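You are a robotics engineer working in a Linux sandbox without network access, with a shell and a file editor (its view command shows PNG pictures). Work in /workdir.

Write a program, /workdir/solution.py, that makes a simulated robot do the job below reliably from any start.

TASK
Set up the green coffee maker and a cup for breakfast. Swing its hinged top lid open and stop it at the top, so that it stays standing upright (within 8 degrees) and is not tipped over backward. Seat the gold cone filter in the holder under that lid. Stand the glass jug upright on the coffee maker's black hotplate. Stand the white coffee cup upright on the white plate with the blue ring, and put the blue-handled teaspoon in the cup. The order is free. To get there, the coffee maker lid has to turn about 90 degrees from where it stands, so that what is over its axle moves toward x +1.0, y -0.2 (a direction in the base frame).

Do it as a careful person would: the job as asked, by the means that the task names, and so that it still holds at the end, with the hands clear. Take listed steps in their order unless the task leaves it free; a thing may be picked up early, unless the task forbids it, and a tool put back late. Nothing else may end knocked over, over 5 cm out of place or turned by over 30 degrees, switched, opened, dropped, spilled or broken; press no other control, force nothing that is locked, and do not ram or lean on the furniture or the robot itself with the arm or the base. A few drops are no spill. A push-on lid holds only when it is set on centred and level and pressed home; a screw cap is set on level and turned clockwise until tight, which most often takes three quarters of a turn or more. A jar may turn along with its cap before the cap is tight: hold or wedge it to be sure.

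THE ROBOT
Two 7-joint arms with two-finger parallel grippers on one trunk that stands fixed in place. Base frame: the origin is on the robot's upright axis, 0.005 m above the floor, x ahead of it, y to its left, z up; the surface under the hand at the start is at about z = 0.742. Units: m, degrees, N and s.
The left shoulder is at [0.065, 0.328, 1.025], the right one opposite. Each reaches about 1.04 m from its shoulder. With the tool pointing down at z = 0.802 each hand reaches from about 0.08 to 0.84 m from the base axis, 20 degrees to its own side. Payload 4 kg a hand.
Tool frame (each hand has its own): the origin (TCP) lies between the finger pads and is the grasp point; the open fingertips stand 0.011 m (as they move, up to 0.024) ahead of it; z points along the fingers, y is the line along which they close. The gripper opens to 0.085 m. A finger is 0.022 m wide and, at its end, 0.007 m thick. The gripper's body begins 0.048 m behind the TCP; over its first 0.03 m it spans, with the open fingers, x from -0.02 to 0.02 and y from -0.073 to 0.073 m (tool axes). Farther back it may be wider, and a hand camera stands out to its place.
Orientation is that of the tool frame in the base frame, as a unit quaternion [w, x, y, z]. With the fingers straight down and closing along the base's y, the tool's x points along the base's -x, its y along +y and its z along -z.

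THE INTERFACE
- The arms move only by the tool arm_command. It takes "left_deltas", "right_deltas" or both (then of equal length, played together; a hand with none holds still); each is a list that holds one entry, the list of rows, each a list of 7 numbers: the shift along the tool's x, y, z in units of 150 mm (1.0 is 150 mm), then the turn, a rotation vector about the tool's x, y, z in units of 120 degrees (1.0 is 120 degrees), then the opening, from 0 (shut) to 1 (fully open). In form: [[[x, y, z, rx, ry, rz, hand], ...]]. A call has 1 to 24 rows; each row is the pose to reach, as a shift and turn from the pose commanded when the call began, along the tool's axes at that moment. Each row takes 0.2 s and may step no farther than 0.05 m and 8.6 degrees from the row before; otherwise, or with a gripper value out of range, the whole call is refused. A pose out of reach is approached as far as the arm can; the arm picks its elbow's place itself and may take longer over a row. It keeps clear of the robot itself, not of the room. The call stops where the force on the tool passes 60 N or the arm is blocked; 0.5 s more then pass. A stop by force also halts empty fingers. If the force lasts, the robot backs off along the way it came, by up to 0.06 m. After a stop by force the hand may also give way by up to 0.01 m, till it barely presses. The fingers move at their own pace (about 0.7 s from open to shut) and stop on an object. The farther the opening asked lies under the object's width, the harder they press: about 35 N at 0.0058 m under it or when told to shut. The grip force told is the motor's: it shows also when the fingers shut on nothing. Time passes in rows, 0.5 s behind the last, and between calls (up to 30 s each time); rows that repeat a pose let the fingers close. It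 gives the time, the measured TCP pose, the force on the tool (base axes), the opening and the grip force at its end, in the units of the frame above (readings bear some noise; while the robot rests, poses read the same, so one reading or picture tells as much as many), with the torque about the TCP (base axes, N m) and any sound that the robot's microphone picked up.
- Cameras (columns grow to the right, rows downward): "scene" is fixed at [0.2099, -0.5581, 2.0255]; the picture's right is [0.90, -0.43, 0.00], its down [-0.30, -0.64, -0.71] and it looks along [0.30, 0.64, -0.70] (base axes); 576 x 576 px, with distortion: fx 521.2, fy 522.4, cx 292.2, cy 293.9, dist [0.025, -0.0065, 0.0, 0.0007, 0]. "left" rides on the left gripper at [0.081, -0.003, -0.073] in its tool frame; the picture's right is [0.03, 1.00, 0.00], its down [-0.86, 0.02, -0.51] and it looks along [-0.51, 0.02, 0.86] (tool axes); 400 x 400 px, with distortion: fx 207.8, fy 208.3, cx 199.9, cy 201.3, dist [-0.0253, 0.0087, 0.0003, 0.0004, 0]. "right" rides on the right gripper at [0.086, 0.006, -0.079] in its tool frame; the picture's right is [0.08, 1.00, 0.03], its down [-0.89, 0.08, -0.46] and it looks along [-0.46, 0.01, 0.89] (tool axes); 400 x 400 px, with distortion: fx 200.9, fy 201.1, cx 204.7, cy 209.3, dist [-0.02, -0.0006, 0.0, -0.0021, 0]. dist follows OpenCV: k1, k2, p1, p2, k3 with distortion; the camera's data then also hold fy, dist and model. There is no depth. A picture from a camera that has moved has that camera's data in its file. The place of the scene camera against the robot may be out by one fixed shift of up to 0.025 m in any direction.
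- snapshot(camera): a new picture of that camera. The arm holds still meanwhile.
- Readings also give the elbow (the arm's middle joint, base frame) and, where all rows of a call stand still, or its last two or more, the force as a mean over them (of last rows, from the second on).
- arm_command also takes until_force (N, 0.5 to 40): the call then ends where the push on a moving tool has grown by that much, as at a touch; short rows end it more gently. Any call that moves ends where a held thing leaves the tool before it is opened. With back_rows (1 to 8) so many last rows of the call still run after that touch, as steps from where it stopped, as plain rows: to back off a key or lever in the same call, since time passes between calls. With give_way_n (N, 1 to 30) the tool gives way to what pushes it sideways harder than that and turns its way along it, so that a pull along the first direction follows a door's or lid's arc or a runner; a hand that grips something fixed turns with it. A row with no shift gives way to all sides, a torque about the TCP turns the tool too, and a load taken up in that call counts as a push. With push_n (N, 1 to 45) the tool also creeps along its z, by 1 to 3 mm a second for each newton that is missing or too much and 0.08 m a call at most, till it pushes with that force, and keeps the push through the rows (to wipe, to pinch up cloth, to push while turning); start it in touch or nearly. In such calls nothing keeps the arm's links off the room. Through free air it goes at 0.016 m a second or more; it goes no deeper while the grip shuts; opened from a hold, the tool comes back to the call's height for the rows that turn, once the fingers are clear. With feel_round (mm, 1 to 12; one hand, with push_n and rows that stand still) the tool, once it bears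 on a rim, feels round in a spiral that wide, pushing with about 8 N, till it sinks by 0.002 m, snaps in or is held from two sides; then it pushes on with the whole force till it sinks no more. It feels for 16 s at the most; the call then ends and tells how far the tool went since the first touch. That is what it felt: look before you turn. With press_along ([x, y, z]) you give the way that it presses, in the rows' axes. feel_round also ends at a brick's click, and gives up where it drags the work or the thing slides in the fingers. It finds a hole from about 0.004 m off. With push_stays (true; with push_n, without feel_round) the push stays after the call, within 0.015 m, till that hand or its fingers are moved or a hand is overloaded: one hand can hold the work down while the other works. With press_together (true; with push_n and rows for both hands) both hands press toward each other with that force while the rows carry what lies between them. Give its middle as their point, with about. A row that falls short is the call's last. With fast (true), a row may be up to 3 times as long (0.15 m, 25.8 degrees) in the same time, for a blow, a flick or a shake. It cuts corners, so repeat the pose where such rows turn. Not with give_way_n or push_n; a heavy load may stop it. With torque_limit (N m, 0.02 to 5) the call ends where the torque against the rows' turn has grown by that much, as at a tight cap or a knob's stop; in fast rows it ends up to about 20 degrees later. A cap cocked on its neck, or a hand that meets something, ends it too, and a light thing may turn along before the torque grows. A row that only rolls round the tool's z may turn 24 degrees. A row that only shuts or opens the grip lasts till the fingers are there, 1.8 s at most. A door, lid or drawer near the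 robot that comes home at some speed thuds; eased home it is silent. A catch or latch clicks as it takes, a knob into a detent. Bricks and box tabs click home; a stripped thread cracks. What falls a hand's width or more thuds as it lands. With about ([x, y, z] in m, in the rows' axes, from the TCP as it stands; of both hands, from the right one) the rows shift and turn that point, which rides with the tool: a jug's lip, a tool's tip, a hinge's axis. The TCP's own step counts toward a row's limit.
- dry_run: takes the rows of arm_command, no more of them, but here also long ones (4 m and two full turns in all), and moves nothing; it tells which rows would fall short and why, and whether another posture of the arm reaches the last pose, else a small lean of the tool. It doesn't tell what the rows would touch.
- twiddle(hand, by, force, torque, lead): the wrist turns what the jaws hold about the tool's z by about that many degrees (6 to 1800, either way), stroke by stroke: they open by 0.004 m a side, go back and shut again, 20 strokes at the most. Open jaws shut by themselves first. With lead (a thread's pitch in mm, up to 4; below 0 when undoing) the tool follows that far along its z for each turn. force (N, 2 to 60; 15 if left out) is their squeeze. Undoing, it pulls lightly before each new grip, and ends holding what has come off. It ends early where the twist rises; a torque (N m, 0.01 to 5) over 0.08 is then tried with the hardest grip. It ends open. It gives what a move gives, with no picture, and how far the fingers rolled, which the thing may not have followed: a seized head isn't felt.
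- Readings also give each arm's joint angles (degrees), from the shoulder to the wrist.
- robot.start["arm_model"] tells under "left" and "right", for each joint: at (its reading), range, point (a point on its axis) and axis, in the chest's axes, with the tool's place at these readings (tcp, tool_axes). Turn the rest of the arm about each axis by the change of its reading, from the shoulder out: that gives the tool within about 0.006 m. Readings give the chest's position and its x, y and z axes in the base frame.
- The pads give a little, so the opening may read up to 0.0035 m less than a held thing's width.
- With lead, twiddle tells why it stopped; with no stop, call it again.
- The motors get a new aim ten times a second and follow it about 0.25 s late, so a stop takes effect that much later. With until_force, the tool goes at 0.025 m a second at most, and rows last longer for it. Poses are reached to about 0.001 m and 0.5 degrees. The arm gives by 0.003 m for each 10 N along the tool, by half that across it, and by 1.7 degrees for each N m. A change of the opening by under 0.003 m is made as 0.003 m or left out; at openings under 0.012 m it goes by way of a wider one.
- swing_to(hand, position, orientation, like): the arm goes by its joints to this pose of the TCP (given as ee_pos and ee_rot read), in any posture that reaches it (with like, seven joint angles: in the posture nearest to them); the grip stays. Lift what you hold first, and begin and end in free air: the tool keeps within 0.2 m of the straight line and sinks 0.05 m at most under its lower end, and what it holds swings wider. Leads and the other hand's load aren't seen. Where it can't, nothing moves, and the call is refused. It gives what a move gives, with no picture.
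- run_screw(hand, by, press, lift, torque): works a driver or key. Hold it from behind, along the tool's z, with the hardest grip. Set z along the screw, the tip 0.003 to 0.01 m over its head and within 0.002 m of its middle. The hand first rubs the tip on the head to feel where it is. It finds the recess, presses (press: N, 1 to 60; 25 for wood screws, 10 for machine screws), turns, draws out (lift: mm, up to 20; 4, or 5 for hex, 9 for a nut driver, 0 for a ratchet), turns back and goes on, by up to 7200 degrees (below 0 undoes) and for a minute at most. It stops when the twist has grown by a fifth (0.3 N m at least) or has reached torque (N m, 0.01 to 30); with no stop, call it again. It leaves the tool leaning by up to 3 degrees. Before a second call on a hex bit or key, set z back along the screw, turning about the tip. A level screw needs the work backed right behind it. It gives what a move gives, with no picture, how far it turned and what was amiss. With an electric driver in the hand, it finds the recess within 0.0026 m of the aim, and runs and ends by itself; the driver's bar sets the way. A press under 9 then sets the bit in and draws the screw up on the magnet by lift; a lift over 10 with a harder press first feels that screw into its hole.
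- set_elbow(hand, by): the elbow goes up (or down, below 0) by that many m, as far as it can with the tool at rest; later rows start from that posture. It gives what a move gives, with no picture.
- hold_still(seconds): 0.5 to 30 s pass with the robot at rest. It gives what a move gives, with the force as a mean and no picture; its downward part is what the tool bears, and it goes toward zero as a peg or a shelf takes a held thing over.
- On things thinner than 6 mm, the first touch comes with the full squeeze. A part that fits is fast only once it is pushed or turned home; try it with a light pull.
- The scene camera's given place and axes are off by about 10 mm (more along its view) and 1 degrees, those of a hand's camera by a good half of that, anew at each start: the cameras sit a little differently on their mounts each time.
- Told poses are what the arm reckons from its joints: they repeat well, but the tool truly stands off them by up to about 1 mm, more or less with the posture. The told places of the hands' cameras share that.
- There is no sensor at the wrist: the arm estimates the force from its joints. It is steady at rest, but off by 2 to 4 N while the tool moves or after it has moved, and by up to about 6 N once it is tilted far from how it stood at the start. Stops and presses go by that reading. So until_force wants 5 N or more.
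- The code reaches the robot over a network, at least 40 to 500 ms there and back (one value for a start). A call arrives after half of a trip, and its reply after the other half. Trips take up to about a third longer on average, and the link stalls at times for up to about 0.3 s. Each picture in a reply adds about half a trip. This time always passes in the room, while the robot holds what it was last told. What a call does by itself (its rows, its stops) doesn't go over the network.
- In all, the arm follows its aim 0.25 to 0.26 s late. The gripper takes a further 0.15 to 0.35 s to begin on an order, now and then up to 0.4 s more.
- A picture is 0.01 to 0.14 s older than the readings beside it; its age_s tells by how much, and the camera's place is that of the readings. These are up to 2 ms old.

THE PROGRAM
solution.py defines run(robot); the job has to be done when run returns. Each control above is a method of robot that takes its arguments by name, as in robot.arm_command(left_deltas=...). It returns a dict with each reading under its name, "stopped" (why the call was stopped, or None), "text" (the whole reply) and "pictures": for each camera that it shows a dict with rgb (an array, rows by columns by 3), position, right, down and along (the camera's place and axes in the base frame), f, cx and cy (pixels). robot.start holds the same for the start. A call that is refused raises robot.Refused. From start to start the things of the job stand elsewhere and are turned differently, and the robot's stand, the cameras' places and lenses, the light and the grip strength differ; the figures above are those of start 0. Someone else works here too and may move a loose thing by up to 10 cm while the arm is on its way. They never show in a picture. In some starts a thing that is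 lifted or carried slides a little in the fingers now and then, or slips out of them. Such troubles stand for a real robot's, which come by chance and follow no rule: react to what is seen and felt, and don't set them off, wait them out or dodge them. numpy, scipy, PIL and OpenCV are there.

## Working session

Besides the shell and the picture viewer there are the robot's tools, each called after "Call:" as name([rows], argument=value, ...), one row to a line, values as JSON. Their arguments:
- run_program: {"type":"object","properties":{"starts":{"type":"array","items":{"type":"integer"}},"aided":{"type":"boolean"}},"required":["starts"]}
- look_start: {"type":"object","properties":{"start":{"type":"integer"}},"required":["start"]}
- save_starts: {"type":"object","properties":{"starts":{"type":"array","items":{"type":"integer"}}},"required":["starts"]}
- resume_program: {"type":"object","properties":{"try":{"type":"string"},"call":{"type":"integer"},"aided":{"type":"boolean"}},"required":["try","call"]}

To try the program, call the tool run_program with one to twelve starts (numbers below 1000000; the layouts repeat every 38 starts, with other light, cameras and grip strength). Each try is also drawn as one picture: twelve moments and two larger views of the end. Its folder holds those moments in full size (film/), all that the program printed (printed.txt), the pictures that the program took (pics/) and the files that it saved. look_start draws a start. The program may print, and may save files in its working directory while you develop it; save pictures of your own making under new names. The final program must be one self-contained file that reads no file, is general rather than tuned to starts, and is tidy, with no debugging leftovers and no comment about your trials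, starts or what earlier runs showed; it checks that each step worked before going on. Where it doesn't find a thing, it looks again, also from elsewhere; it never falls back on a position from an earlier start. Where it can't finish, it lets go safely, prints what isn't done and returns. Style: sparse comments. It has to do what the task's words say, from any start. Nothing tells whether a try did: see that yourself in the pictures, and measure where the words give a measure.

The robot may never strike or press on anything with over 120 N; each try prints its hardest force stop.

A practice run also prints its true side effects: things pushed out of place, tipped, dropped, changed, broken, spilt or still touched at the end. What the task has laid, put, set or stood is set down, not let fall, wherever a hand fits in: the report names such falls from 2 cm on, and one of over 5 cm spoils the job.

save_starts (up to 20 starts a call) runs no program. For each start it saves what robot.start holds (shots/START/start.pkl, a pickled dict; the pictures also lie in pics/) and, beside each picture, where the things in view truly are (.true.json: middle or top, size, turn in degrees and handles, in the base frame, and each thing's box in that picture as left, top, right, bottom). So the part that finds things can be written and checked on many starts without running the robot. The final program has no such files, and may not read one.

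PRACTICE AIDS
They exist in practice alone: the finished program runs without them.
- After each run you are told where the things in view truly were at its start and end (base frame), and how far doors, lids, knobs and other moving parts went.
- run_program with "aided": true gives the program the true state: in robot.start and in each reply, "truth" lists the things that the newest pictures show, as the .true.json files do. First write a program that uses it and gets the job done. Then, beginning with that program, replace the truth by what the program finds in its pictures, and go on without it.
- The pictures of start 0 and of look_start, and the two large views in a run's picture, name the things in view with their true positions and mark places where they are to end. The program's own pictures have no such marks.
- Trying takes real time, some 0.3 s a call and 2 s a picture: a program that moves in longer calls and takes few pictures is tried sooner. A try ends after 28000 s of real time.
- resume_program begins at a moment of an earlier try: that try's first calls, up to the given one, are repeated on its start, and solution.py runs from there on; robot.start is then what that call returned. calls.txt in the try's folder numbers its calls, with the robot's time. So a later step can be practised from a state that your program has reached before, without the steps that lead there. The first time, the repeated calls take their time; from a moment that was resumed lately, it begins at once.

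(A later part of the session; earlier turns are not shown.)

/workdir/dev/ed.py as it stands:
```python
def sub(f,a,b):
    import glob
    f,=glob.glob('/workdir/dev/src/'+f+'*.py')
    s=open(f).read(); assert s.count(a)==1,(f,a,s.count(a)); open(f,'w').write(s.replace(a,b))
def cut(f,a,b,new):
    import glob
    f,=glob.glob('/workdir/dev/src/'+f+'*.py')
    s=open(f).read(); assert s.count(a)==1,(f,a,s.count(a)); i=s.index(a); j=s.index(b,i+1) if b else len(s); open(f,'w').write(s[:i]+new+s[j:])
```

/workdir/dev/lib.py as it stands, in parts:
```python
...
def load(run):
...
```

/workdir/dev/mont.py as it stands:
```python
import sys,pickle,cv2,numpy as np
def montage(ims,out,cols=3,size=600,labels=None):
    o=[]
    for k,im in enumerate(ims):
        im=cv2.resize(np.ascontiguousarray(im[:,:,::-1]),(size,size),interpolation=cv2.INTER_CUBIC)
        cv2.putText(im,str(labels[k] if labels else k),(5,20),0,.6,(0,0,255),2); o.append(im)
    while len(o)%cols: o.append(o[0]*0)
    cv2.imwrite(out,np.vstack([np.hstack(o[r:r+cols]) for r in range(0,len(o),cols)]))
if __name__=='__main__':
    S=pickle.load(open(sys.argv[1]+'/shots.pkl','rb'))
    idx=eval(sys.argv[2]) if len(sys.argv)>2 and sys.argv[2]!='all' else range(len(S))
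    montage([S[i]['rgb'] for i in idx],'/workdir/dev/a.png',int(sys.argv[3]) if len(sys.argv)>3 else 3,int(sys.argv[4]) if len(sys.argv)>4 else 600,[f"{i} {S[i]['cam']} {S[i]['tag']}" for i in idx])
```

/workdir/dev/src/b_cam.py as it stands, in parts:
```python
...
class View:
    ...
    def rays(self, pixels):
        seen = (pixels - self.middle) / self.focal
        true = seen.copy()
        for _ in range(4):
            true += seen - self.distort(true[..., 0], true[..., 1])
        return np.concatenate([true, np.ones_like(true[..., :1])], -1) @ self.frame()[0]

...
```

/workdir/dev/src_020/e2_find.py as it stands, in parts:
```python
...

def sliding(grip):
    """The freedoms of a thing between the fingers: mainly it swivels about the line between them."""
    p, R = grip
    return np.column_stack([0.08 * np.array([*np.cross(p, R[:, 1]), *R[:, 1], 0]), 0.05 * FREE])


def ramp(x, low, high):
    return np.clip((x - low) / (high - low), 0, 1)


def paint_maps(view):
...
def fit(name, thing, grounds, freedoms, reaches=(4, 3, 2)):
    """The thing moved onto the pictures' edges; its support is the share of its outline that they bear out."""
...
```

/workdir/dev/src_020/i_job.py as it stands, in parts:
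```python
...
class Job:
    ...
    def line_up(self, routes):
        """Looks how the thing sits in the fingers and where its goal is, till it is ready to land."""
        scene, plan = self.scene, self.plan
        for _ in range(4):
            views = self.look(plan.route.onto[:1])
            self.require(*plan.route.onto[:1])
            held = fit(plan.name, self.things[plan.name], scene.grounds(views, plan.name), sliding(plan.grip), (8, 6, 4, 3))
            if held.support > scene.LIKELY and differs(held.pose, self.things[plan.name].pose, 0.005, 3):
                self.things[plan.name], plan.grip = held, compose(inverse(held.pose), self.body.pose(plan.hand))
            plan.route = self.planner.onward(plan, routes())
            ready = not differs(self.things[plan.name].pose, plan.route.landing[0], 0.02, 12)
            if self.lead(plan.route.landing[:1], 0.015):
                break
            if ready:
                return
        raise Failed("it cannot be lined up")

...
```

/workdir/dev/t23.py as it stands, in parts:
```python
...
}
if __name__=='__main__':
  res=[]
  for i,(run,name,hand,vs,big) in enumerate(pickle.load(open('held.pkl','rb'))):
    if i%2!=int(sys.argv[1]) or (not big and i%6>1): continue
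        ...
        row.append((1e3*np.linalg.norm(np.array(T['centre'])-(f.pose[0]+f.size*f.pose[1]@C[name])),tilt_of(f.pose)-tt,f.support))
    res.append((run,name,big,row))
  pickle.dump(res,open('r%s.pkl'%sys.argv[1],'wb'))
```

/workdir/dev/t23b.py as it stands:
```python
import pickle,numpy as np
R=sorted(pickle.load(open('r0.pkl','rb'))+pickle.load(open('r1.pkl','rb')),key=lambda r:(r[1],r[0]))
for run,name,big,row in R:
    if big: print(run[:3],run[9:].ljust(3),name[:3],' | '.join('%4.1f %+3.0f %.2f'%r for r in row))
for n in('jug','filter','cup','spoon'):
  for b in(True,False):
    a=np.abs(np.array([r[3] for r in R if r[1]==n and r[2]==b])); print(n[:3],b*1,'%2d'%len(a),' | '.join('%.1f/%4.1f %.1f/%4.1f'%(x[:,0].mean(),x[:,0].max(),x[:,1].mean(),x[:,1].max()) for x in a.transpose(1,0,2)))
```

```bash
cd /workdir/dev; export OMP_NUM_THREADS=1 OPENBLAS_NUM_THREADS=1; free -m | head -2; python - <<'E'
from lib import *
H=pickle.load(open('held.pkl','rb'))
H=[h for i,h in enumerate(H) if h[4] or i%3==0]
for k in (0,1): pickle.dump(H[k::2],open('held%d.pkl'%k,'wb'))
E
sed -i "s/open('held.pkl','rb')/open('held%s.pkl'%sys.argv[1],'rb')/; /if i%2!=int/d; s/    res.append((run,name,big,row))/    res.append((run,name,big,row)); vs.clear()/" t23.py; rm -f r0.pkl r1.pkl; time (python t23.py 0 & python t23.py 1; wait); python t23b.py
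```

```text
               total        used        free      shared  buff/cache   available
Mem:            3984         432        3554          13         220        3552
015 19  cup  3.1  -4 1.00 |  3.4  +1 0.43 |  3.5  +1 0.45 |  3.6  -0 0.46 |  2.9  -2 0.47 |  2.6  -1 0.51
015 26  cup  8.1  +0 1.00 |  7.8  +2 0.32 |  6.1  +3 0.35 |  4.8  +2 0.46 |  4.9  +2 0.52 |  4.8  +1 0.54
016 34  cup  4.2  -7 1.00 |  1.5  +4 0.43 |  1.0  +4 0.35 |  4.9  -2 0.49 |  8.4  -3 0.52 |  4.6  -6 0.54
016 37  cup  6.4  -3 1.00 |  6.8  -2 0.32 |  6.2  -0 0.34 |  3.7  -1 0.35 |  7.5  -2 0.22 |  5.4  -2 0.32
017 74  cup  4.7  -5 1.00 |  4.2  -2 0.58 |  5.2  -2 0.68 |  5.8  -2 0.69 |  5.9  -3 0.69 |  5.1  -1 0.71
015 15  fil 12.0  -8 1.00 | 12.2  -6 0.20 |  8.1  -3 0.27 |  9.0  -1 0.31 |  9.1  -3 0.32 |  8.2  -3 0.28
015 15  fil 14.8 -10 1.00 | 14.5  -8 0.22 | 11.2  -7 0.20 | 11.9  +1 0.23 | 11.2  -3 0.28 | 10.5  -5 0.25
015 15  fil 11.9  -9 1.00 | 11.9  -7 0.19 |  7.9  -4 0.26 |  8.9  -1 0.31 |  8.9  -3 0.33 |  8.4  -4 0.30
015 26  fil 19.0 -13 1.00 | 18.4 -12 0.30 | 17.1 -11 0.33 | 14.8  -9 0.34 | 19.7 -10 0.23 | 15.9 -12 0.33
016 31  fil  8.6  +0 1.00 |  7.1  +6 0.29 |  2.1  +2 0.54 |  1.9  +0 0.65 |  1.9  +0 0.65 |  1.7  +0 0.64
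016 34  fil  4.5  -2 1.00 |  5.5  -1 0.74 |  5.7  -1 0.75 |  5.9  -1 0.74 |  5.8  -1 0.75 |  5.8  -1 0.74
016 36  fil  7.9  -1 1.00 |  5.6  +6 0.53 |  1.5  +1 0.75 |  2.1  -1 0.84 |  2.1  -1 0.85 |  1.7  +0 0.83
016 36  fil 16.3  +0 1.00 | 15.4  -2 0.16 | 10.3  -5 0.17 | 13.9  -5 0.22 | 14.7 -11 0.21 |  9.6  +6 0.32
016 36  fil  8.7  -4 1.00 |  7.0  -1 0.20 |  3.2  +2 0.42 |  2.9  +2 0.47 |  2.7  +1 0.48 |  3.0  +2 0.46
017 53  fil  2.8  -6 1.00 |  2.5  -4 0.76 |  2.1  -2 0.82 |  2.1  -2 0.83 |  2.1  -2 0.82 |  2.1  -3 0.82
017 53  fil  8.2  -7 1.00 | 10.2  +2 0.36 |  8.3  -1 0.48 |  8.8  -2 0.49 |  8.7  -2 0.49 |  7.6  -4 0.47
018 86  fil  6.4  -6 1.00 |  6.8  -1 0.65 |  2.0  -3 0.82 |  0.7  -3 0.85 |  0.8  -4 0.86 |  0.4  -4 0.85
019 94  fil 10.0  -6 1.00 | 10.7  -2 0.41 |  0.9  -1 0.81 |  2.0  -0 0.87 |  2.1  -1 0.87 |  1.6  -2 0.84
020 100 fil  7.4  -6 1.00 |  7.9  -2 0.61 |  3.7  -4 0.77 |  2.4  -3 0.90 |  2.5  -4 0.89 |  2.1  -4 0.90
020 101 fil  5.6  -2 1.00 |  6.5  +1 0.75 |  4.0  -1 0.85 |  3.8  -1 0.87 |  3.7  -1 0.87 |  3.7  -2 0.86
020 102 fil  8.6  -1 1.00 |  6.0 -10 0.69 |  3.2  -8 0.75 |  1.5  -2 0.79 |  1.4  -2 0.79 |  1.8  -3 0.78
020 99  fil  7.7  -5 1.00 |  7.7  -4 0.41 |  1.1  -2 0.65 |  1.4  -0 0.74 |  1.4  -1 0.74 |  1.6  -1 0.73
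014 24  jug  7.5  -4 1.00 |  1.0  +2 0.92 |  2.1  +0 0.92 |  2.7  -1 0.92 |  2.9  -1 0.93 |  2.8  -1 0.93
014 66  jug  8.5  -4 1.00 |  6.5  -2 0.56 |  6.8  -3 0.67 |  7.3  -3 0.68 |  7.3  -3 0.69 |  7.1  -3 0.68
015 23  jug  6.4  -5 1.00 |  5.1  -2 0.50 |  5.7  -4 0.68 |  6.5  -4 0.68 |  6.4  -4 0.68 |  6.1  -4 0.69
017 53  jug  7.3  -5 1.00 |  6.1  -2 0.50 |  3.8  -5 0.59 |  5.3  -4 0.66 |  5.3  -4 0.66 |  4.6  -4 0.66
017 69  jug 13.7 -11 1.00 | 13.2 -10 0.53 |  8.4  -2 0.58 |  6.6  -1 0.70 |  6.5  -1 0.69 |  6.7  -2 0.66
017 69  jug 19.7  -7 1.00 | 13.5  +8 0.49 |  7.3  -1 0.61 |  5.9  -2 0.71 |  5.9  -2 0.71 |  6.4  -2 0.68
018 85  jug  5.5  -4 1.00 |  0.8  -1 0.61 |  0.8  -1 0.60 |  0.9  -1 0.61 |  1.2  -0 0.62 |  0.6  -1 0.63
018 86  jug  8.1  -5 1.00 |  7.8  -0 0.47 |  7.0  -2 0.56 |  7.2  -3 0.55 |  7.2  -3 0.56 |  6.7  -3 0.56
018 87  jug  6.6  -5 1.00 |  0.5  +0 0.95 |  0.9  -1 0.95 |  1.2  -1 0.95 |  1.4  -1 0.95 |  1.4  -1 0.95
019 95  jug  8.1  -4 1.00 |  5.9  -2 0.49 |  4.9  -3 0.63 |  5.3  -3 0.63 |  5.4  -3 0.63 |  5.1  -3 0.64
020 107 jug  6.7  -4 1.00 |  4.7  -2 0.52 |  5.3  -3 0.70 |  5.9  -3 0.70 |  5.8  -3 0.71 |  5.6  -3 0.70
016 34  spo  9.7  +0 1.00 |  9.3  -0 0.61 |  8.9  -1 0.63 |  4.9  +1 0.64 |  5.4  +1 0.62 |  8.6  -1 0.64
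016 37  spo  1.8  -1 1.00 |  1.4  +2 0.58 |  1.4  +2 0.57 |  1.5  +2 0.58 |  1.7  +1 0.59 |  1.7  +1 0.58
017 53  spo  2.6  -1 1.00 |  3.9  +1 0.69 |  3.9  +2 0.70 |  3.6  +2 0.71 |  3.8  +2 0.70 |  3.7  +1 0.70
018 80  spo  6.4  -3 1.00 |  6.5  -3 0.12 |  6.3  -3 0.13 |  5.9  -3 0.13 |  5.7  -3 0.13 |  6.1  -3 0.13
019 85  spo  2.0  -4 1.00 |  1.2  -0 0.67 |  1.7  +0 0.74 |  2.0  +0 0.74 |  2.3  -0 0.74 |  2.0  -1 0.74
019 94  spo  2.8  -4 1.00 |  2.3  -2 0.34 |  1.3  -2 0.34 |  1.0  -2 0.34 |  0.9  -3 0.35 |  1.0  -3 0.35
020 101 spo  4.6  -3 1.00 |  4.0  +0 0.35 |  1.0  +1 0.57 |  0.7  +2 0.56 |  1.0  +1 0.57 |  0.9  +0 0.58
020 106 spo  1.8  +0 1.00 |  5.1  +6 0.41 |  3.8  +5 0.39 |  3.1  +4 0.41 |  3.0  +2 0.41 |  2.1  +0 0.41
jug 1 11 8.9/19.7 5.0/10.8 | 5.9/13.5 2.9/10.1 | 4.8/ 8.4 2.1/ 4.5 | 5.0/ 7.3 2.3/ 4.0 | 5.0/ 7.3 2.3/ 4.0 | 4.8/ 7.1 2.5/ 4.0
jug 0 31 1.7/ 4.5 0.4/ 2.7 | 1.4/ 4.9 0.5/ 1.3 | 1.3/ 4.7 0.5/ 1.1 | 1.5/ 4.5 0.7/ 3.1 | 1.5/ 4.7 0.8/ 3.6 | 1.4/ 4.6 0.5/ 1.1
fil 1 17 9.4/19.0 5.0/13.4 | 9.2/18.4 4.3/11.7 | 5.4/17.1 3.5/11.3 | 5.5/14.8 2.1/ 8.8 | 5.8/19.7 2.9/10.8 | 5.0/15.9 3.3/11.6
fil 0 15 2.0/ 4.1 0.6/ 2.7 | 2.0/ 4.3 0.5/ 1.1 | 2.3/ 3.8 0.7/ 2.1 | 2.5/ 4.5 0.7/ 2.0 | 2.5/ 4.5 0.6/ 2.2 | 2.3/ 3.9 0.5/ 2.7
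cup 1  5 5.3/ 8.1 3.6/ 6.5 | 4.7/ 7.8 2.3/ 3.9 | 4.4/ 6.2 1.9/ 3.9 | 4.5/ 5.8 1.5/ 2.2 | 5.9/ 8.4 2.5/ 3.5 | 4.5/ 5.4 2.2/ 6.4
cup 0 23 2.0/ 3.5 0.5/ 2.9 | 2.0/ 4.9 2.5/ 7.7 | 2.4/ 4.6 1.7/ 3.9 | 4.2/14.2 1.6/ 3.8 | 5.6/15.0 1.6/ 3.9 | 2.8/ 5.8 1.2/ 4.2
spo 1  8 4.0/ 9.7 2.0/ 4.0 | 4.2/ 9.3 1.9/ 6.1 | 3.5/ 8.9 2.2/ 5.3 | 2.9/ 5.9 2.1/ 3.8 | 3.0/ 5.7 1.5/ 3.2 | 3.3/ 8.6 1.2/ 3.1
spo 0 12 2.0/ 4.4 0.7/ 3.0 | 1.7/ 3.2 0.7/ 1.9 | 1.5/ 2.8 1.1/ 2.4 | 1.6/ 2.3 1.2/ 2.8 | 1.6/ 2.4 1.0/ 1.9 | 1.4/ 2.3 0.7/ 1.8
real	0m40.134s
user	1m15.324s
sys	0m0.628s
```

```bash
cd /workdir/dev; export OMP_NUM_THREADS=1 OPENBLAS_NUM_THREADS=1; python - <<'E'
s=open('t23.py').read()
a=s.index("M={"); b=s.index("if __name__")
s=s[:a]+'''def f2(grip,sw,tr,ro):
    p,R=grip
    return np.array([[*a*R[:,k],0,0,0,0] for k,a in enumerate((tr,.0003,tr))]+[[*a*np.cross(p,R[:,k]),*a*R[:,k],0] for k,a in enumerate((ro,sw,ro))]).T
M={'none':lambda n,t,g,gr:Thing(pose=t.pose,size=t.size,support=1)}
for par in ((.03,.0012,.004),(.02,.001,.004),(.03,.0012,.015),(.02,.001,.02),(.02,.0007,.01)):
    M[par]=lambda n,t,g,gr,par=par:fit(n,t,g,f2(gr,*par),(8,8,6,4,3))
'''+s[b:]
open('t23.py','w').write(s)
E
(python t23.py 0 & python t23.py 1; wait); python t23b.py
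```

```text
015 19  cup  3.1  -4 1.00 |  3.4  +1 0.43 |  3.5  +1 0.45 |  3.6  -0 0.46 |  2.9  -2 0.47 |  2.6  -1 0.51
015 26  cup  8.1  +0 1.00 |  7.8  +2 0.32 |  6.1  +3 0.35 |  4.8  +2 0.46 |  4.9  +2 0.52 |  4.8  +1 0.54
016 34  cup  4.2  -7 1.00 |  1.5  +4 0.43 |  1.0  +4 0.35 |  4.9  -2 0.49 |  8.4  -3 0.52 |  4.6  -6 0.54
016 37  cup  6.4  -3 1.00 |  6.8  -2 0.32 |  6.2  -0 0.34 |  3.7  -1 0.35 |  7.5  -2 0.22 |  5.4  -2 0.32
017 74  cup  4.7  -5 1.00 |  4.2  -2 0.58 |  5.2  -2 0.68 |  5.8  -2 0.69 |  5.9  -3 0.69 |  5.1  -1 0.71
015 15  fil 12.0  -8 1.00 | 12.2  -6 0.20 |  8.1  -3 0.27 |  9.0  -1 0.31 |  9.1  -3 0.32 |  8.2  -3 0.28
015 15  fil 14.8 -10 1.00 | 14.5  -8 0.22 | 11.2  -7 0.20 | 11.9  +1 0.23 | 11.2  -3 0.28 | 10.5  -5 0.25
015 15  fil 11.9  -9 1.00 | 11.9  -7 0.19 |  7.9  -4 0.26 |  8.9  -1 0.31 |  8.9  -3 0.33 |  8.4  -4 0.30
015 26  fil 19.0 -13 1.00 | 18.4 -12 0.30 | 17.1 -11 0.33 | 14.8  -9 0.34 | 19.7 -10 0.23 | 15.9 -12 0.33
016 31  fil  8.6  +0 1.00 |  7.1  +6 0.29 |  2.1  +2 0.54 |  1.9  +0 0.65 |  1.9  +0 0.65 |  1.7  +0 0.64
016 34  fil  4.5  -2 1.00 |  5.5  -1 0.74 |  5.7  -1 0.75 |  5.9  -1 0.74 |  5.8  -1 0.75 |  5.8  -1 0.74
016 36  fil  7.9  -1 1.00 |  5.6  +6 0.53 |  1.5  +1 0.75 |  2.1  -1 0.84 |  2.1  -1 0.85 |  1.7  +0 0.83
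016 36  fil 16.3  +0 1.00 | 15.4  -2 0.16 | 10.3  -5 0.17 | 13.9  -5 0.22 | 14.7 -11 0.21 |  9.6  +6 0.32
016 36  fil  8.7  -4 1.00 |  7.0  -1 0.20 |  3.2  +2 0.42 |  2.9  +2 0.47 |  2.7  +1 0.48 |  3.0  +2 0.46
017 53  fil  2.8  -6 1.00 |  2.5  -4 0.76 |  2.1  -2 0.82 |  2.1  -2 0.83 |  2.1  -2 0.82 |  2.1  -3 0.82
017 53  fil  8.2  -7 1.00 | 10.2  +2 0.36 |  8.3  -1 0.48 |  8.8  -2 0.49 |  8.7  -2 0.49 |  7.6  -4 0.47
018 86  fil  6.4  -6 1.00 |  6.8  -1 0.65 |  2.0  -3 0.82 |  0.7  -3 0.85 |  0.8  -4 0.86 |  0.4  -4 0.85
019 94  fil 10.0  -6 1.00 | 10.7  -2 0.41 |  0.9  -1 0.81 |  2.0  -0 0.87 |  2.1  -1 0.87 |  1.6  -2 0.84
020 100 fil  7.4  -6 1.00 |  7.9  -2 0.61 |  3.7  -4 0.77 |  2.4  -3 0.90 |  2.5  -4 0.89 |  2.1  -4 0.90
020 101 fil  5.6  -2 1.00 |  6.5  +1 0.75 |  4.0  -1 0.85 |  3.8  -1 0.87 |  3.7  -1 0.87 |  3.7  -2 0.86
020 102 fil  8.6  -1 1.00 |  6.0 -10 0.69 |  3.2  -8 0.75 |  1.5  -2 0.79 |  1.4  -2 0.79 |  1.8  -3 0.78
020 99  fil  7.7  -5 1.00 |  7.7  -4 0.41 |  1.1  -2 0.65 |  1.4  -0 0.74 |  1.4  -1 0.74 |  1.6  -1 0.73
014 24  jug  7.5  -4 1.00 |  1.0  +2 0.92 |  2.1  +0 0.92 |  2.7  -1 0.92 |  2.9  -1 0.93 |  2.8  -1 0.93
014 66  jug  8.5  -4 1.00 |  6.5  -2 0.56 |  6.8  -3 0.67 |  7.3  -3 0.68 |  7.3  -3 0.69 |  7.1  -3 0.68
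015 23  jug  6.4  -5 1.00 |  5.1  -2 0.50 |  5.7  -4 0.68 |  6.5  -4 0.68 |  6.4  -4 0.68 |  6.1  -4 0.69
017 53  jug  7.3  -5 1.00 |  6.1  -2 0.50 |  3.8  -5 0.59 |  5.3  -4 0.66 |  5.3  -4 0.66 |  4.6  -4 0.66
017 69  jug 13.7 -11 1.00 | 13.2 -10 0.53 |  8.4  -2 0.58 |  6.6  -1 0.70 |  6.5  -1 0.69 |  6.7  -2 0.66
017 69  jug 19.7  -7 1.00 | 13.5  +8 0.49 |  7.3  -1 0.61 |  5.9  -2 0.71 |  5.9  -2 0.71 |  6.4  -2 0.68
018 85  jug  5.5  -4 1.00 |  0.8  -1 0.61 |  0.8  -1 0.60 |  0.9  -1 0.61 |  1.2  -0 0.62 |  0.6  -1 0.63
018 86  jug  8.1  -5 1.00 |  7.8  -0 0.47 |  7.0  -2 0.56 |  7.2  -3 0.55 |  7.2  -3 0.56 |  6.7  -3 0.56
018 87  jug  6.6  -5 1.00 |  0.5  +0 0.95 |  0.9  -1 0.95 |  1.2  -1 0.95 |  1.4  -1 0.95 |  1.4  -1 0.95
019 95  jug  8.1  -4 1.00 |  5.9  -2 0.49 |  4.9  -3 0.63 |  5.3  -3 0.63 |  5.4  -3 0.63 |  5.1  -3 0.64
020 107 jug  6.7  -4 1.00 |  4.7  -2 0.52 |  5.3  -3 0.70 |  5.9  -3 0.70 |  5.8  -3 0.71 |  5.6  -3 0.70
016 34  spo  9.7  +0 1.00 |  9.3  -0 0.61 |  8.9  -1 0.63 |  4.9  +1 0.64 |  5.4  +1 0.62 |  8.6  -1 0.64
016 37  spo  1.8  -1 1.00 |  1.4  +2 0.58 |  1.4  +2 0.57 |  1.5  +2 0.58 |  1.7  +1 0.59 |  1.7  +1 0.58
017 53  spo  2.6  -1 1.00 |  3.9  +1 0.69 |  3.9  +2 0.70 |  3.6  +2 0.71 |  3.8  +2 0.70 |  3.7  +1 0.70
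018 80  spo  6.4  -3 1.00 |  6.5  -3 0.12 |  6.3  -3 0.13 |  5.9  -3 0.13 |  5.7  -3 0.13 |  6.1  -3 0.13
019 85  spo  2.0  -4 1.00 |  1.2  -0 0.67 |  1.7  +0 0.74 |  2.0  +0 0.74 |  2.3  -0 0.74 |  2.0  -1 0.74
019 94  spo  2.8  -4 1.00 |  2.3  -2 0.34 |  1.3  -2 0.34 |  1.0  -2 0.34 |  0.9  -3 0.35 |  1.0  -3 0.35
020 101 spo  4.6  -3 1.00 |  4.0  +0 0.35 |  1.0  +1 0.57 |  0.7  +2 0.56 |  1.0  +1 0.57 |  0.9  +0 0.58
020 106 spo  1.8  +0 1.00 |  5.1  +6 0.41 |  3.8  +5 0.39 |  3.1  +4 0.41 |  3.0  +2 0.41 |  2.1  +0 0.41
jug 1 11 8.9/19.7 5.0/10.8 | 5.9/13.5 2.9/10.1 | 4.8/ 8.4 2.1/ 4.5 | 5.0/ 7.3 2.3/ 4.0 | 5.0/ 7.3 2.3/ 4.0 | 4.8/ 7.1 2.5/ 4.0
jug 0 31 1.7/ 4.5 0.4/ 2.7 | 1.4/ 4.9 0.5/ 1.3 | 1.3/ 4.7 0.5/ 1.1 | 1.5/ 4.5 0.7/ 3.1 | 1.5/ 4.7 0.8/ 3.6 | 1.4/ 4.6 0.5/ 1.1
fil 1 17 9.4/19.0 5.0/13.4 | 9.2/18.4 4.3/11.7 | 5.4/17.1 3.5/11.3 | 5.5/14.8 2.1/ 8.8 | 5.8/19.7 2.9/10.8 | 5.0/15.9 3.3/11.6
fil 0 15 2.0/ 4.1 0.6/ 2.7 | 2.0/ 4.3 0.5/ 1.1 | 2.3/ 3.8 0.7/ 2.1 | 2.5/ 4.5 0.7/ 2.0 | 2.5/ 4.5 0.6/ 2.2 | 2.3/ 3.9 0.5/ 2.7
cup 1  5 5.3/ 8.1 3.6/ 6.5 | 4.7/ 7.8 2.3/ 3.9 | 4.4/ 6.2 1.9/ 3.9 | 4.5/ 5.8 1.5/ 2.2 | 5.9/ 8.4 2.5/ 3.5 | 4.5/ 5.4 2.2/ 6.4
cup 0 23 2.0/ 3.5 0.5/ 2.9 | 2.0/ 4.9 2.5/ 7.7 | 2.4/ 4.6 1.7/ 3.9 | 4.2/14.2 1.6/ 3.8 | 5.6/15.0 1.6/ 3.9 | 2.8/ 5.8 1.2/ 4.2
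spo 1  8 4.0/ 9.7 2.0/ 4.0 | 4.2/ 9.3 1.9/ 6.1 | 3.5/ 8.9 2.2/ 5.3 | 2.9/ 5.9 2.1/ 3.8 | 3.0/ 5.7 1.5/ 3.2 | 3.3/ 8.6 1.2/ 3.1
spo 0 12 2.0/ 4.4 0.7/ 3.0 | 1.7/ 3.2 0.7/ 1.9 | 1.5/ 2.8 1.1/ 2.4 | 1.6/ 2.3 1.2/ 2.8 | 1.6/ 2.4 1.0/ 1.9 | 1.4/ 2.3 0.7/ 1.8  File "/workdir/dev/t23.py", line 4
    Ndef f2(grip,sw,tr,ro):
         ^^
SyntaxError: invalid syntax
  File "/workdir/dev/t23.py", line 4
    Ndef f2(grip,sw,tr,ro):
         ^^
SyntaxError: invalid syntax
```

```bash
cd /workdir/dev; export OMP_NUM_THREADS=1 OPENBLAS_NUM_THREADS=1; sed -i "s/^Ndef f2/NM={'jug': 'coffee jug', 'filter': 'coffee filter', 'cup': 'coffee cup', 'spoon': 'teaspoon'}\ndef f2/" t23.py; rm r0.pkl r1.pkl
(python t23.py 0 & python t23.py 1; wait); python t23b.py | grep -v " spo "
```

```text
015 19  cup  3.1  -4 1.00 |  2.9  -2 0.47 |  2.9  -2 0.45 |  2.4  -1 0.58 |  1.8  -2 0.62 |  2.5  -1 0.48
015 26  cup  8.1  +0 1.00 |  5.6  +2 0.41 |  5.9  +1 0.34 |  5.5  +2 0.42 |  5.7  +1 0.31 |  7.3  +1 0.29
016 34  cup  4.2  -7 1.00 |  1.7  +0 0.44 |  2.0  -3 0.48 |  2.0  -1 0.56 |  2.3  -3 0.55 |  2.5  -2 0.54
016 37  cup  6.4  -3 1.00 |  5.3  -1 0.35 |  6.5  -2 0.32 |  4.6  -3 0.37 |  4.4  -3 0.36 |  6.1  -2 0.32
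017 74  cup  4.7  -5 1.00 |  5.5  -2 0.67 |  5.4  -3 0.64 |  5.8  -2 0.71 |  5.8  -3 0.70 |  5.0  -3 0.66
015 15  fil 12.0  -8 1.00 |  6.9  -5 0.32 |  6.2  -6 0.29 |  1.8  -1 0.60 |  1.6  -0 0.61 |  2.5  -3 0.47
015 15  fil 14.8 -10 1.00 |  9.0  -6 0.25 |  9.0  -7 0.22 |  2.2  -1 0.53 |  1.8  +1 0.41 |  3.3  -3 0.45
015 15  fil 11.9  -9 1.00 |  6.8  -5 0.32 |  6.2  -6 0.28 |  2.0  -0 0.58 |  2.0  -0 0.59 |  2.8  -2 0.47
015 26  fil 19.0 -13 1.00 | 14.5 -10 0.33 | 14.8 -12 0.31 |  3.7  -3 0.68 |  3.0  -3 0.71 |  4.1  -5 0.66
016 31  fil  8.6  +0 1.00 |  1.6  +1 0.60 |  1.9  +2 0.55 |  1.6  +1 0.61 |  2.0  +2 0.56 |  4.0  +4 0.44
016 34  fil  4.5  -2 1.00 |  5.5  -2 0.72 |  5.5  -2 0.72 |  5.8  -1 0.78 |  5.7  -1 0.78 |  5.7  -1 0.76
016 36  fil  7.9  -1 1.00 |  1.5  +1 0.80 |  1.4  +1 0.77 |  1.6  +1 0.82 |  1.6  +1 0.79 |  2.7  +3 0.69
016 36  fil 16.3  +0 1.00 | 11.4  -4 0.19 | 10.2  -4 0.17 |  9.7  +1 0.31 |  9.7  +1 0.31 |  9.1  +1 0.29
016 36  fil  8.7  -4 1.00 |  2.7  +1 0.48 |  2.6  +0 0.42 |  2.8  +2 0.49 |  2.9  +2 0.48 |  2.9  -0 0.41
017 53  fil  2.8  -6 1.00 |  1.7  -3 0.85 |  1.7  -3 0.83 |  1.1  -2 0.88 |  1.0  -3 0.87 |  1.3  -3 0.85
017 53  fil  8.2  -7 1.00 |  6.4  -4 0.48 |  5.8  -4 0.48 |  1.3  -1 0.64 |  0.8  -1 0.65 |  1.7  -1 0.63
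018 86  fil  6.4  -6 1.00 |  0.9  -4 0.84 |  1.8  -5 0.82 |  0.8  -4 0.83 |  1.6  -4 0.82 |  3.7  -4 0.74
019 94  fil 10.0  -6 1.00 |  0.8  -2 0.84 |  0.8  -3 0.78 |  0.5  -1 0.84 |  0.5  -3 0.77 |  4.4  -4 0.56
020 100 fil  7.4  -6 1.00 |  2.3  -4 0.81 |  3.5  -5 0.77 |  2.2  -5 0.81 |  3.4  -5 0.78 |  5.7  -4 0.67
020 101 fil  5.6  -2 1.00 |  3.9  -2 0.86 |  4.0  -1 0.86 |  4.0  -2 0.86 |  4.1  -2 0.86 |  4.4  -1 0.86
020 102 fil  8.6  -1 1.00 |  2.5  -5 0.78 |  2.5  -5 0.78 |  2.6  -5 0.78 |  2.5  -5 0.78 |  3.4  -6 0.76
020 99  fil  7.7  -5 1.00 |  0.8  -2 0.67 |  1.5  -3 0.63 |  0.8  -2 0.67 |  1.5  -3 0.63 |  4.0  -5 0.53
014 24  jug  7.5  -4 1.00 |  2.4  -0 0.92 |  2.4  -0 0.92 |  2.4  -0 0.93 |  2.4  -0 0.93 |  2.1  +0 0.92
014 66  jug  8.5  -4 1.00 |  6.1  -3 0.69 |  5.8  -3 0.69 |  3.4  -1 0.81 |  3.2  -1 0.81 |  3.7  -2 0.80
015 23  jug  6.4  -5 1.00 |  4.6  -4 0.70 |  4.3  -4 0.70 |  2.3  -2 0.80 |  2.0  -2 0.81 |  2.4  -3 0.78
017 53  jug  7.3  -5 1.00 |  3.2  -4 0.65 |  2.7  -4 0.64 |  2.2  -1 0.81 |  2.3  -0 0.82 |  1.7  -1 0.77
017 69  jug 13.7 -11 1.00 |  7.6  -2 0.58 |  8.1  -3 0.52 |  2.4  -1 0.87 |  3.5  -1 0.84 |  3.2  -2 0.74
017 69  jug 19.7  -7 1.00 |  5.9  -2 0.70 |  6.3  -2 0.67 |  1.4  +1 0.84 |  1.8  +1 0.83 |  3.1  +1 0.78
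018 85  jug  5.5  -4 1.00 |  0.8  -1 0.61 |  0.6  -1 0.61 |  0.9  -1 0.61 |  0.7  -1 0.61 |  0.7  -1 0.60
018 86  jug  8.1  -5 1.00 |  6.3  -2 0.58 |  5.7  -3 0.59 |  2.2  -2 0.76 |  2.0  -1 0.77 |  2.3  -2 0.76
018 87  jug  6.6  -5 1.00 |  1.1  -1 0.95 |  1.2  -1 0.95 |  1.2  -1 0.95 |  1.3  -1 0.95 |  1.1  -1 0.95
019 95  jug  8.1  -4 1.00 |  4.1  -3 0.65 |  3.9  -3 0.66 |  2.2  -1 0.82 |  2.1  -1 0.82 |  2.3  -1 0.80
020 107 jug  6.7  -4 1.00 |  4.6  -3 0.75 |  4.4  -3 0.75 |  2.6  -1 0.84 |  2.2  -1 0.84 |  2.6  -2 0.84
jug 1 11 8.9/19.7 5.0/10.8 | 4.2/ 7.6 2.3/ 4.4 | 4.1/ 8.1 2.5/ 4.4 | 2.1/ 3.4 1.1/ 2.4 | 2.2/ 3.5 1.1/ 2.1 | 2.3/ 3.7 1.4/ 2.7
jug 0 31 1.7/ 4.5 0.4/ 2.7 | 1.3/ 4.7 0.5/ 1.0 | 1.3/ 4.7 0.4/ 1.0 | 1.4/ 4.7 0.5/ 1.1 | 1.4/ 4.8 0.5/ 1.0 | 1.4/ 4.8 0.4/ 0.8
fil 1 17 9.4/19.0 5.0/13.4 | 4.7/14.5 3.6/10.3 | 4.7/14.8 4.0/11.9 | 2.6/ 9.7 1.9/ 5.5 | 2.7/ 9.7 2.0/ 4.8 | 3.9/ 9.1 3.0/ 6.4
fil 0 15 2.0/ 4.1 0.6/ 2.7 | 2.3/ 3.8 0.6/ 2.5 | 2.3/ 3.5 0.5/ 2.8 | 2.4/ 3.7 0.7/ 2.4 | 2.3/ 3.6 0.6/ 2.6 | 2.2/ 3.6 0.6/ 2.5
cup 1  5 5.3/ 8.1 3.6/ 6.5 | 4.2/ 5.6 1.6/ 2.4 | 4.5/ 6.5 2.1/ 2.8 | 4.0/ 5.8 1.7/ 2.6 | 4.0/ 5.8 2.3/ 3.0 | 4.7/ 7.3 1.8/ 2.7
cup 0 23 2.0/ 3.5 0.5/ 2.9 | 2.8/ 6.9 1.2/ 2.7 | 2.4/ 5.2 1.0/ 2.7 | 2.9/ 6.8 1.2/ 2.8 | 2.4/ 5.2 0.9/ 2.5 | 2.2/ 4.5 1.1/ 2.2
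spo 1  8 4.0/ 9.7 2.0/ 4.0 | 3.2/ 8.7 1.6/ 3.1 | 3.2/ 8.8 1.4/ 3.1 | 3.2/ 8.8 1.6/ 3.2 | 3.1/ 8.8 1.6/ 3.1 | 3.2/ 9.0 1.5/ 3.1
spo 0 12 2.0/ 4.4 0.7/ 3.0 | 1.5/ 3.0 0.8/ 1.7 | 1.5/ 3.4 0.7/ 2.0 | 1.5/ 2.8 0.7/ 1.6 | 1.5/ 3.3 0.6/ 1.9 | 1.5/ 3.3 0.6/ 1.9
```

```bash
cd /workdir/dev; export OMP_NUM_THREADS=1 OPENBLAS_NUM_THREADS=1; rm -f held.pkl; python - <<'E'
from ed import *
cut('e2_','def sliding(grip):','\n\n\ndef ramp','''def sliding(grip):
    """The freedoms of a thing between the fingers: it slides along the pads and swivels about their middle."""
    p, R = grip
    shifts, turns = [[*axis, 0, 0, 0, 0] for axis in R.T], [[*np.cross(p, axis), *axis, 0] for axis in R.T]
    return np.transpose(shifts + turns) * [0.0012, 0.0003, 0.0012, 0.017, 0.03, 0.017]''')
sub('i_',"""        for _ in range(4):
            views = self.look""","""        for leeway in (1, 1.5, 2, 2.5, 2.5):
            views = self.look""")
sub('i_',"plan.route.landing[0], 0.02, 12)","plan.route.landing[0], 0.008 * leeway, 5 * leeway)")
E
./build.sh; sed -n '/160\./,/17[5-9]\./p' ../runs/020_start105/log.txt | cut -c1-170 | head -30; cat src/a_head.py src/c_kin.py
```

```text
1750 ../solution.py
 160.1  move l [0.3134, -0.1635, 1.1053] off 0.6 F [-1.6, 3.2, -2.8] w 0.0405   
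 164.9 !! ROWS left False [ 24.   5. -26.  89. -88. -20.  68.] [ 21. -18.   6.  99. -56.  26.  63.]
 168.7  move l [0.4922, 0.117, 1.446] off 1.7 F [-1.5, 4.6, -2.5] w 0.0405   
 168.7  swing l False [  73.   10.   -1.  -10. -101.  -98.   91.] None
 168.7 !! ROWS left False [  88.  -30.   35.   99. -123.  -27.  148.] [ 52. -35.  36. 104. -72.  22. 102.]
 170.8  move l [0.4407, 0.2433, 1.5311] off 0.7 F [-1.1, 6.1, -1.8] w 0.0405   
 170.8  swing l False [ 71. -10.  -6.  -5. -89. -90. 101.] None
 170.8 !! ROWS left False [  86.  -50.   30.  104. -111.  -19.  158.] [ 59. -35.  27. 111. -85.  14. 126.]
 173.2  move l [0.4016, 0.1404, 1.5] off 1.9 F [-0.7, 4.9, -1.7] w 0.0405   
 179.9 lid 89.9 sup 0.86 true 89.5 0.3s
"""Sets up the coffee maker (lid, filter, jug) and a cup with a spoon on the plate."""
import collections
import contextlib
import functools
import itertools
from types import SimpleNamespace as Thing

import cv2
import numpy as np
from scipy.optimize import least_squares
from scipy.spatial import cKDTree
from scipy.spatial.transform import Rotation as Rot

UP = np.array([0.0, 0.0, 1.0])
ORIGIN = (np.zeros(3), np.eye(3))
HANDS = ("left", "right")
CAMERAS = (*HANDS, "scene")
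FULL_OPEN = 0.085
HOVER = 0.065


class Failed(Exception):
    """A step has gone wrong."""


class Stuck(Failed):
    """A step cannot be begun as things stand."""


def unit(v):
    return np.asarray(v, float) / np.linalg.norm(v)


def heading(deg):
    a = np.radians(deg)
    return np.stack([np.cos(a), np.sin(a), np.zeros_like(a)], -1)


def bearing(v):
    return float(np.degrees(np.arctan2(v[1], v[0])))


def wrap(deg, period=360.0):
    return (deg + period / 2) % period - period / 2


def at(xy, z):
    return np.array([xy[0], xy[1], z])


def apart(a, b):
    return float(np.hypot(a[0] - b[0], a[1] - b[1]))


def turn(axis, deg):
    return cv2.Rodrigues(unit(axis) * np.radians(deg))[0]


def rotvec(R):
    return Rot.from_matrix(R).as_rotvec()


def angle_between(a, b):
    return np.linalg.norm(rotvec(a.T @ b))


def tool_frame(azimuth, lean, roll=0.0):
    """Fingers lean from straight down toward the azimuth; without roll the camera is on top."""
    h = heading(azimuth)
    s, c = np.sin(np.radians(lean)), np.cos(np.radians(lean))
    z, x = h * s - UP * c, h * c + UP * s
    return np.column_stack([x, np.cross(z, x), z]) @ turn(UP, roll)


# ---------------------------------------------------------------- arm and room models

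def between(start, poses, step, degrees):
    """Poses in small steps from start through all the given ones."""
    path = []
    for (p0, R0), (p1, R1) in zip([start] + poses, poses):
        swing = rotvec(R0.T @ R1)
        count = int(max(np.linalg.norm(p1 - p0) / step, np.degrees(np.linalg.norm(swing)) / degrees)) + 1
        path += [(p0 + (p1 - p0) * t, R0 @ cv2.Rodrigues(swing * t)[0]) for t in np.arange(1, count + 1) / count]
    return path


def compose(a, b):
    return a[0] + a[1] @ b[0], a[1] @ b[1]


def inverse(a):
    return -a[1].T @ a[0], a[1].T


def differs(a, b, distance, degrees):
    return np.linalg.norm(a[0] - b[0]) > distance or np.degrees(angle_between(a[1], b[1])) > degrees


def shifted(pose, shift):
    return pose[0] + shift, pose[1]


def backed(pose, distance):
    return shifted(pose, -distance * pose[1][:, 2])


class Arm:
    SEEDS = np.radians([[0, -10, 0, 100, 0, 60, 0], [45, -30, 35, 105, 0, 55, 10], [100, -45, 75, 95, 10, 70, 50],
                        [-40, 35, -60, 80, 10, 60, 40], [-30, 20, 0, 70, 0, 50, 0], [-45, -25, -40, 105, 0, 55, -30],
                        [0, 5, 0, 90, 120, -70, -90], [0, 5, 0, 90, -120, -70, 90]])

    def __init__(self, model, chest, chest_axes):
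        to_base = np.array(chest_axes, float).T
        self.home = np.radians(model["at"])
        self.limits = np.radians(model["range"])
        self.points = chest + np.array(model["point"]) @ to_base.T
        self.axes = np.array([unit(to_base @ a) for a in model["axis"]])
        self.links = np.diff(np.vstack([self.points, chest + to_base @ model["tcp"]]), axis=0)
        self.tool_axes = Rot.from_matrix(to_base @ np.array(model["tool_axes"]).T).as_matrix()

    def forward(self, q):
        """Tool pose, joint places and joint axes."""
        R, p = np.eye(3), self.points[0]
        joints, axes = np.empty((7, 3)), np.empty((7, 3))
        for i, change in enumerate(self.axes * (q - self.home)[:, None]):
            joints[i], axes[i] = p, R @ self.axes[i]
            R = R @ cv2.Rodrigues(change)[0]
            p = p + R @ self.links[i]
        return (p, R @ self.tool_axes), joints, axes

    def settle(self, q, pose, rounds):
        """Least joint motion from q to the pose, as the arm's own controller goes."""
        for _ in range(rounds):
            (p, R), joints, axes = self.forward(q)
            error = np.concatenate([pose[0] - p, cv2.Rodrigues(pose[1] @ R.T)[0].ravel()])
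            if np.abs(error).max() < 3e-4:
                return q
            J = np.hstack([np.cross(axes, p - joints), axes]).T
            change = J.T @ np.linalg.solve(J @ J.T + 1e-5 * np.eye(6), error)
            q = q + change / max(1.0, np.abs(change).max() / 0.5)
        return None

    def slack(self, q):
        """Degrees left to the nearest joint limit, counting a nearly straight elbow as one."""
        return np.degrees(min((q - self.limits[:, 0]).min(), (self.limits[:, 1] - q).min(), q[3] - 0.3))

    def has_elbow_up(self, q):
        (tip, _), joints, _ = self.forward(q)
        return joints[3][2] > tip[2] + 0.02

    def may_reach(self, pose):
        return 0.26 < np.linalg.norm(backed(pose, 0.31)[0] - self.points[1]) < 0.725

    def postures(self, pose, near):
        found = []
        for seed in [near, *self.SEEDS]:
            q = self.settle(seed, pose, 25)
            if q is not None:
                q = wrap(q, 2 * np.pi)
                if self.slack(q) > 6 and all(np.abs(q - other).max() > 0.25 for other in found):
                    found.append(q)
        return sorted(found, key=lambda q: np.linalg.norm(q - near) - 0.04 * min(self.slack(q), 30) - self.has_elbow_up(q))

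    def follow(self, q, poses, spare):
        """The postures on a straight way through the poses, or None if it leaves less than the spare degrees."""
        track = [q]
        for pose in between(self.forward(q)[0], poses, 0.02, 5):
            q = self.settle(q, pose, 6)
            if q is None or self.slack(q) < spare or np.abs(q - track[-1]).max() > 0.3:
                return None
            track.append(q)
        return track


def hand_balls(width):
    """Balls (x, y, z, radius) that cover the hand in the tool frame; the pads come first."""
    tip, gap = fingertip(width), width / 2
    balls = [(x, side * (gap + 0.004), tip - back, 0.004)
             for side in (-1, 1) for x in (-0.007, 0.007) for back in (0.004, 0.017, 0.03)]
    for side in (-1, 1):
        balls += [(0, side * (gap + 0.012), tip - 0.047, 0.017), (0, side * (0.035 + 0.6 * gap), -0.042, 0.016),
                  (0, side * (0.053 + 0.2 * gap), -0.066, 0.015), (0, side * (0.04 + 0.45 * gap), -0.088, 0.016),
                  (0, side * 0.018, -0.068, 0.022), (0.064, side * 0.03, -0.161, 0.021)]
    balls += [(0, 0, -0.1, 0.033), (0, 0, -0.13, 0.042), (0, 0, -0.17, 0.042), (0, 0, -0.21, 0.044),
              (0, 0, -0.26, 0.055), (0, 0, -0.31, 0.07), (0.085, 0, -0.102, 0.026), (0.055, 0, -0.118, 0.013),
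              (-0.043, 0, -0.099, 0.02), (-0.043, 0, -0.115, 0.02)]
    return np.array(balls)


PADS = 12


def placed(balls, pose):
    return np.column_stack([pose[0] + balls[:, :3] @ pose[1].T, balls[:, 3]])


def link_balls(joints):
    t = np.linspace(0.2, 1, 6)[:, None]
    centres = np.vstack([joints[1] + (joints[3] - joints[1]) * t, joints[3] + (joints[5] - joints[3]) * t])
    return np.column_stack([centres, np.full(len(centres), 0.068)])


def box(pose, low, high):
    middle, half = (np.array(high) + low) / 2, (np.array(high) - low) / 2

    def distance(points):
        out = np.abs((points - pose[0]) @ pose[1] - middle) - half
        return np.linalg.norm(np.maximum(out, 0), axis=1) + np.minimum(out.max(1), 0)
    return distance


def cone(pose, low, high, low_radius, high_radius):
    def distance(points):
        x, y, z = ((points - pose[0]) @ pose[1]).T
        side = np.hypot(x, y) - np.interp(z, [low, high], [low_radius, high_radius])
        end = np.maximum(low - z, z - high)
        return np.hypot(np.maximum(side, 0), np.maximum(end, 0)) + np.minimum(np.maximum(side, end), 0)
    return distance


def ring(pose, z, radius, thickness):
    def distance(points):
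        local = (points - pose[0]) @ pose[1]
        return np.hypot(np.hypot(local[:, 0], local[:, 1]) - radius, local[:, 2] - z) - thickness
    return distance


def joined(a, b):
    return lambda points: np.minimum(a(points), b(points))


def cloud(balls):
    return lambda points: (np.linalg.norm(points[:, None] - balls[:, :3], axis=2) - balls[:, 3]).min(1)


def clearance(balls, solids):
    return min((solid(balls[:, :3]) - balls[:, 3]).min() for solid in solids)
```

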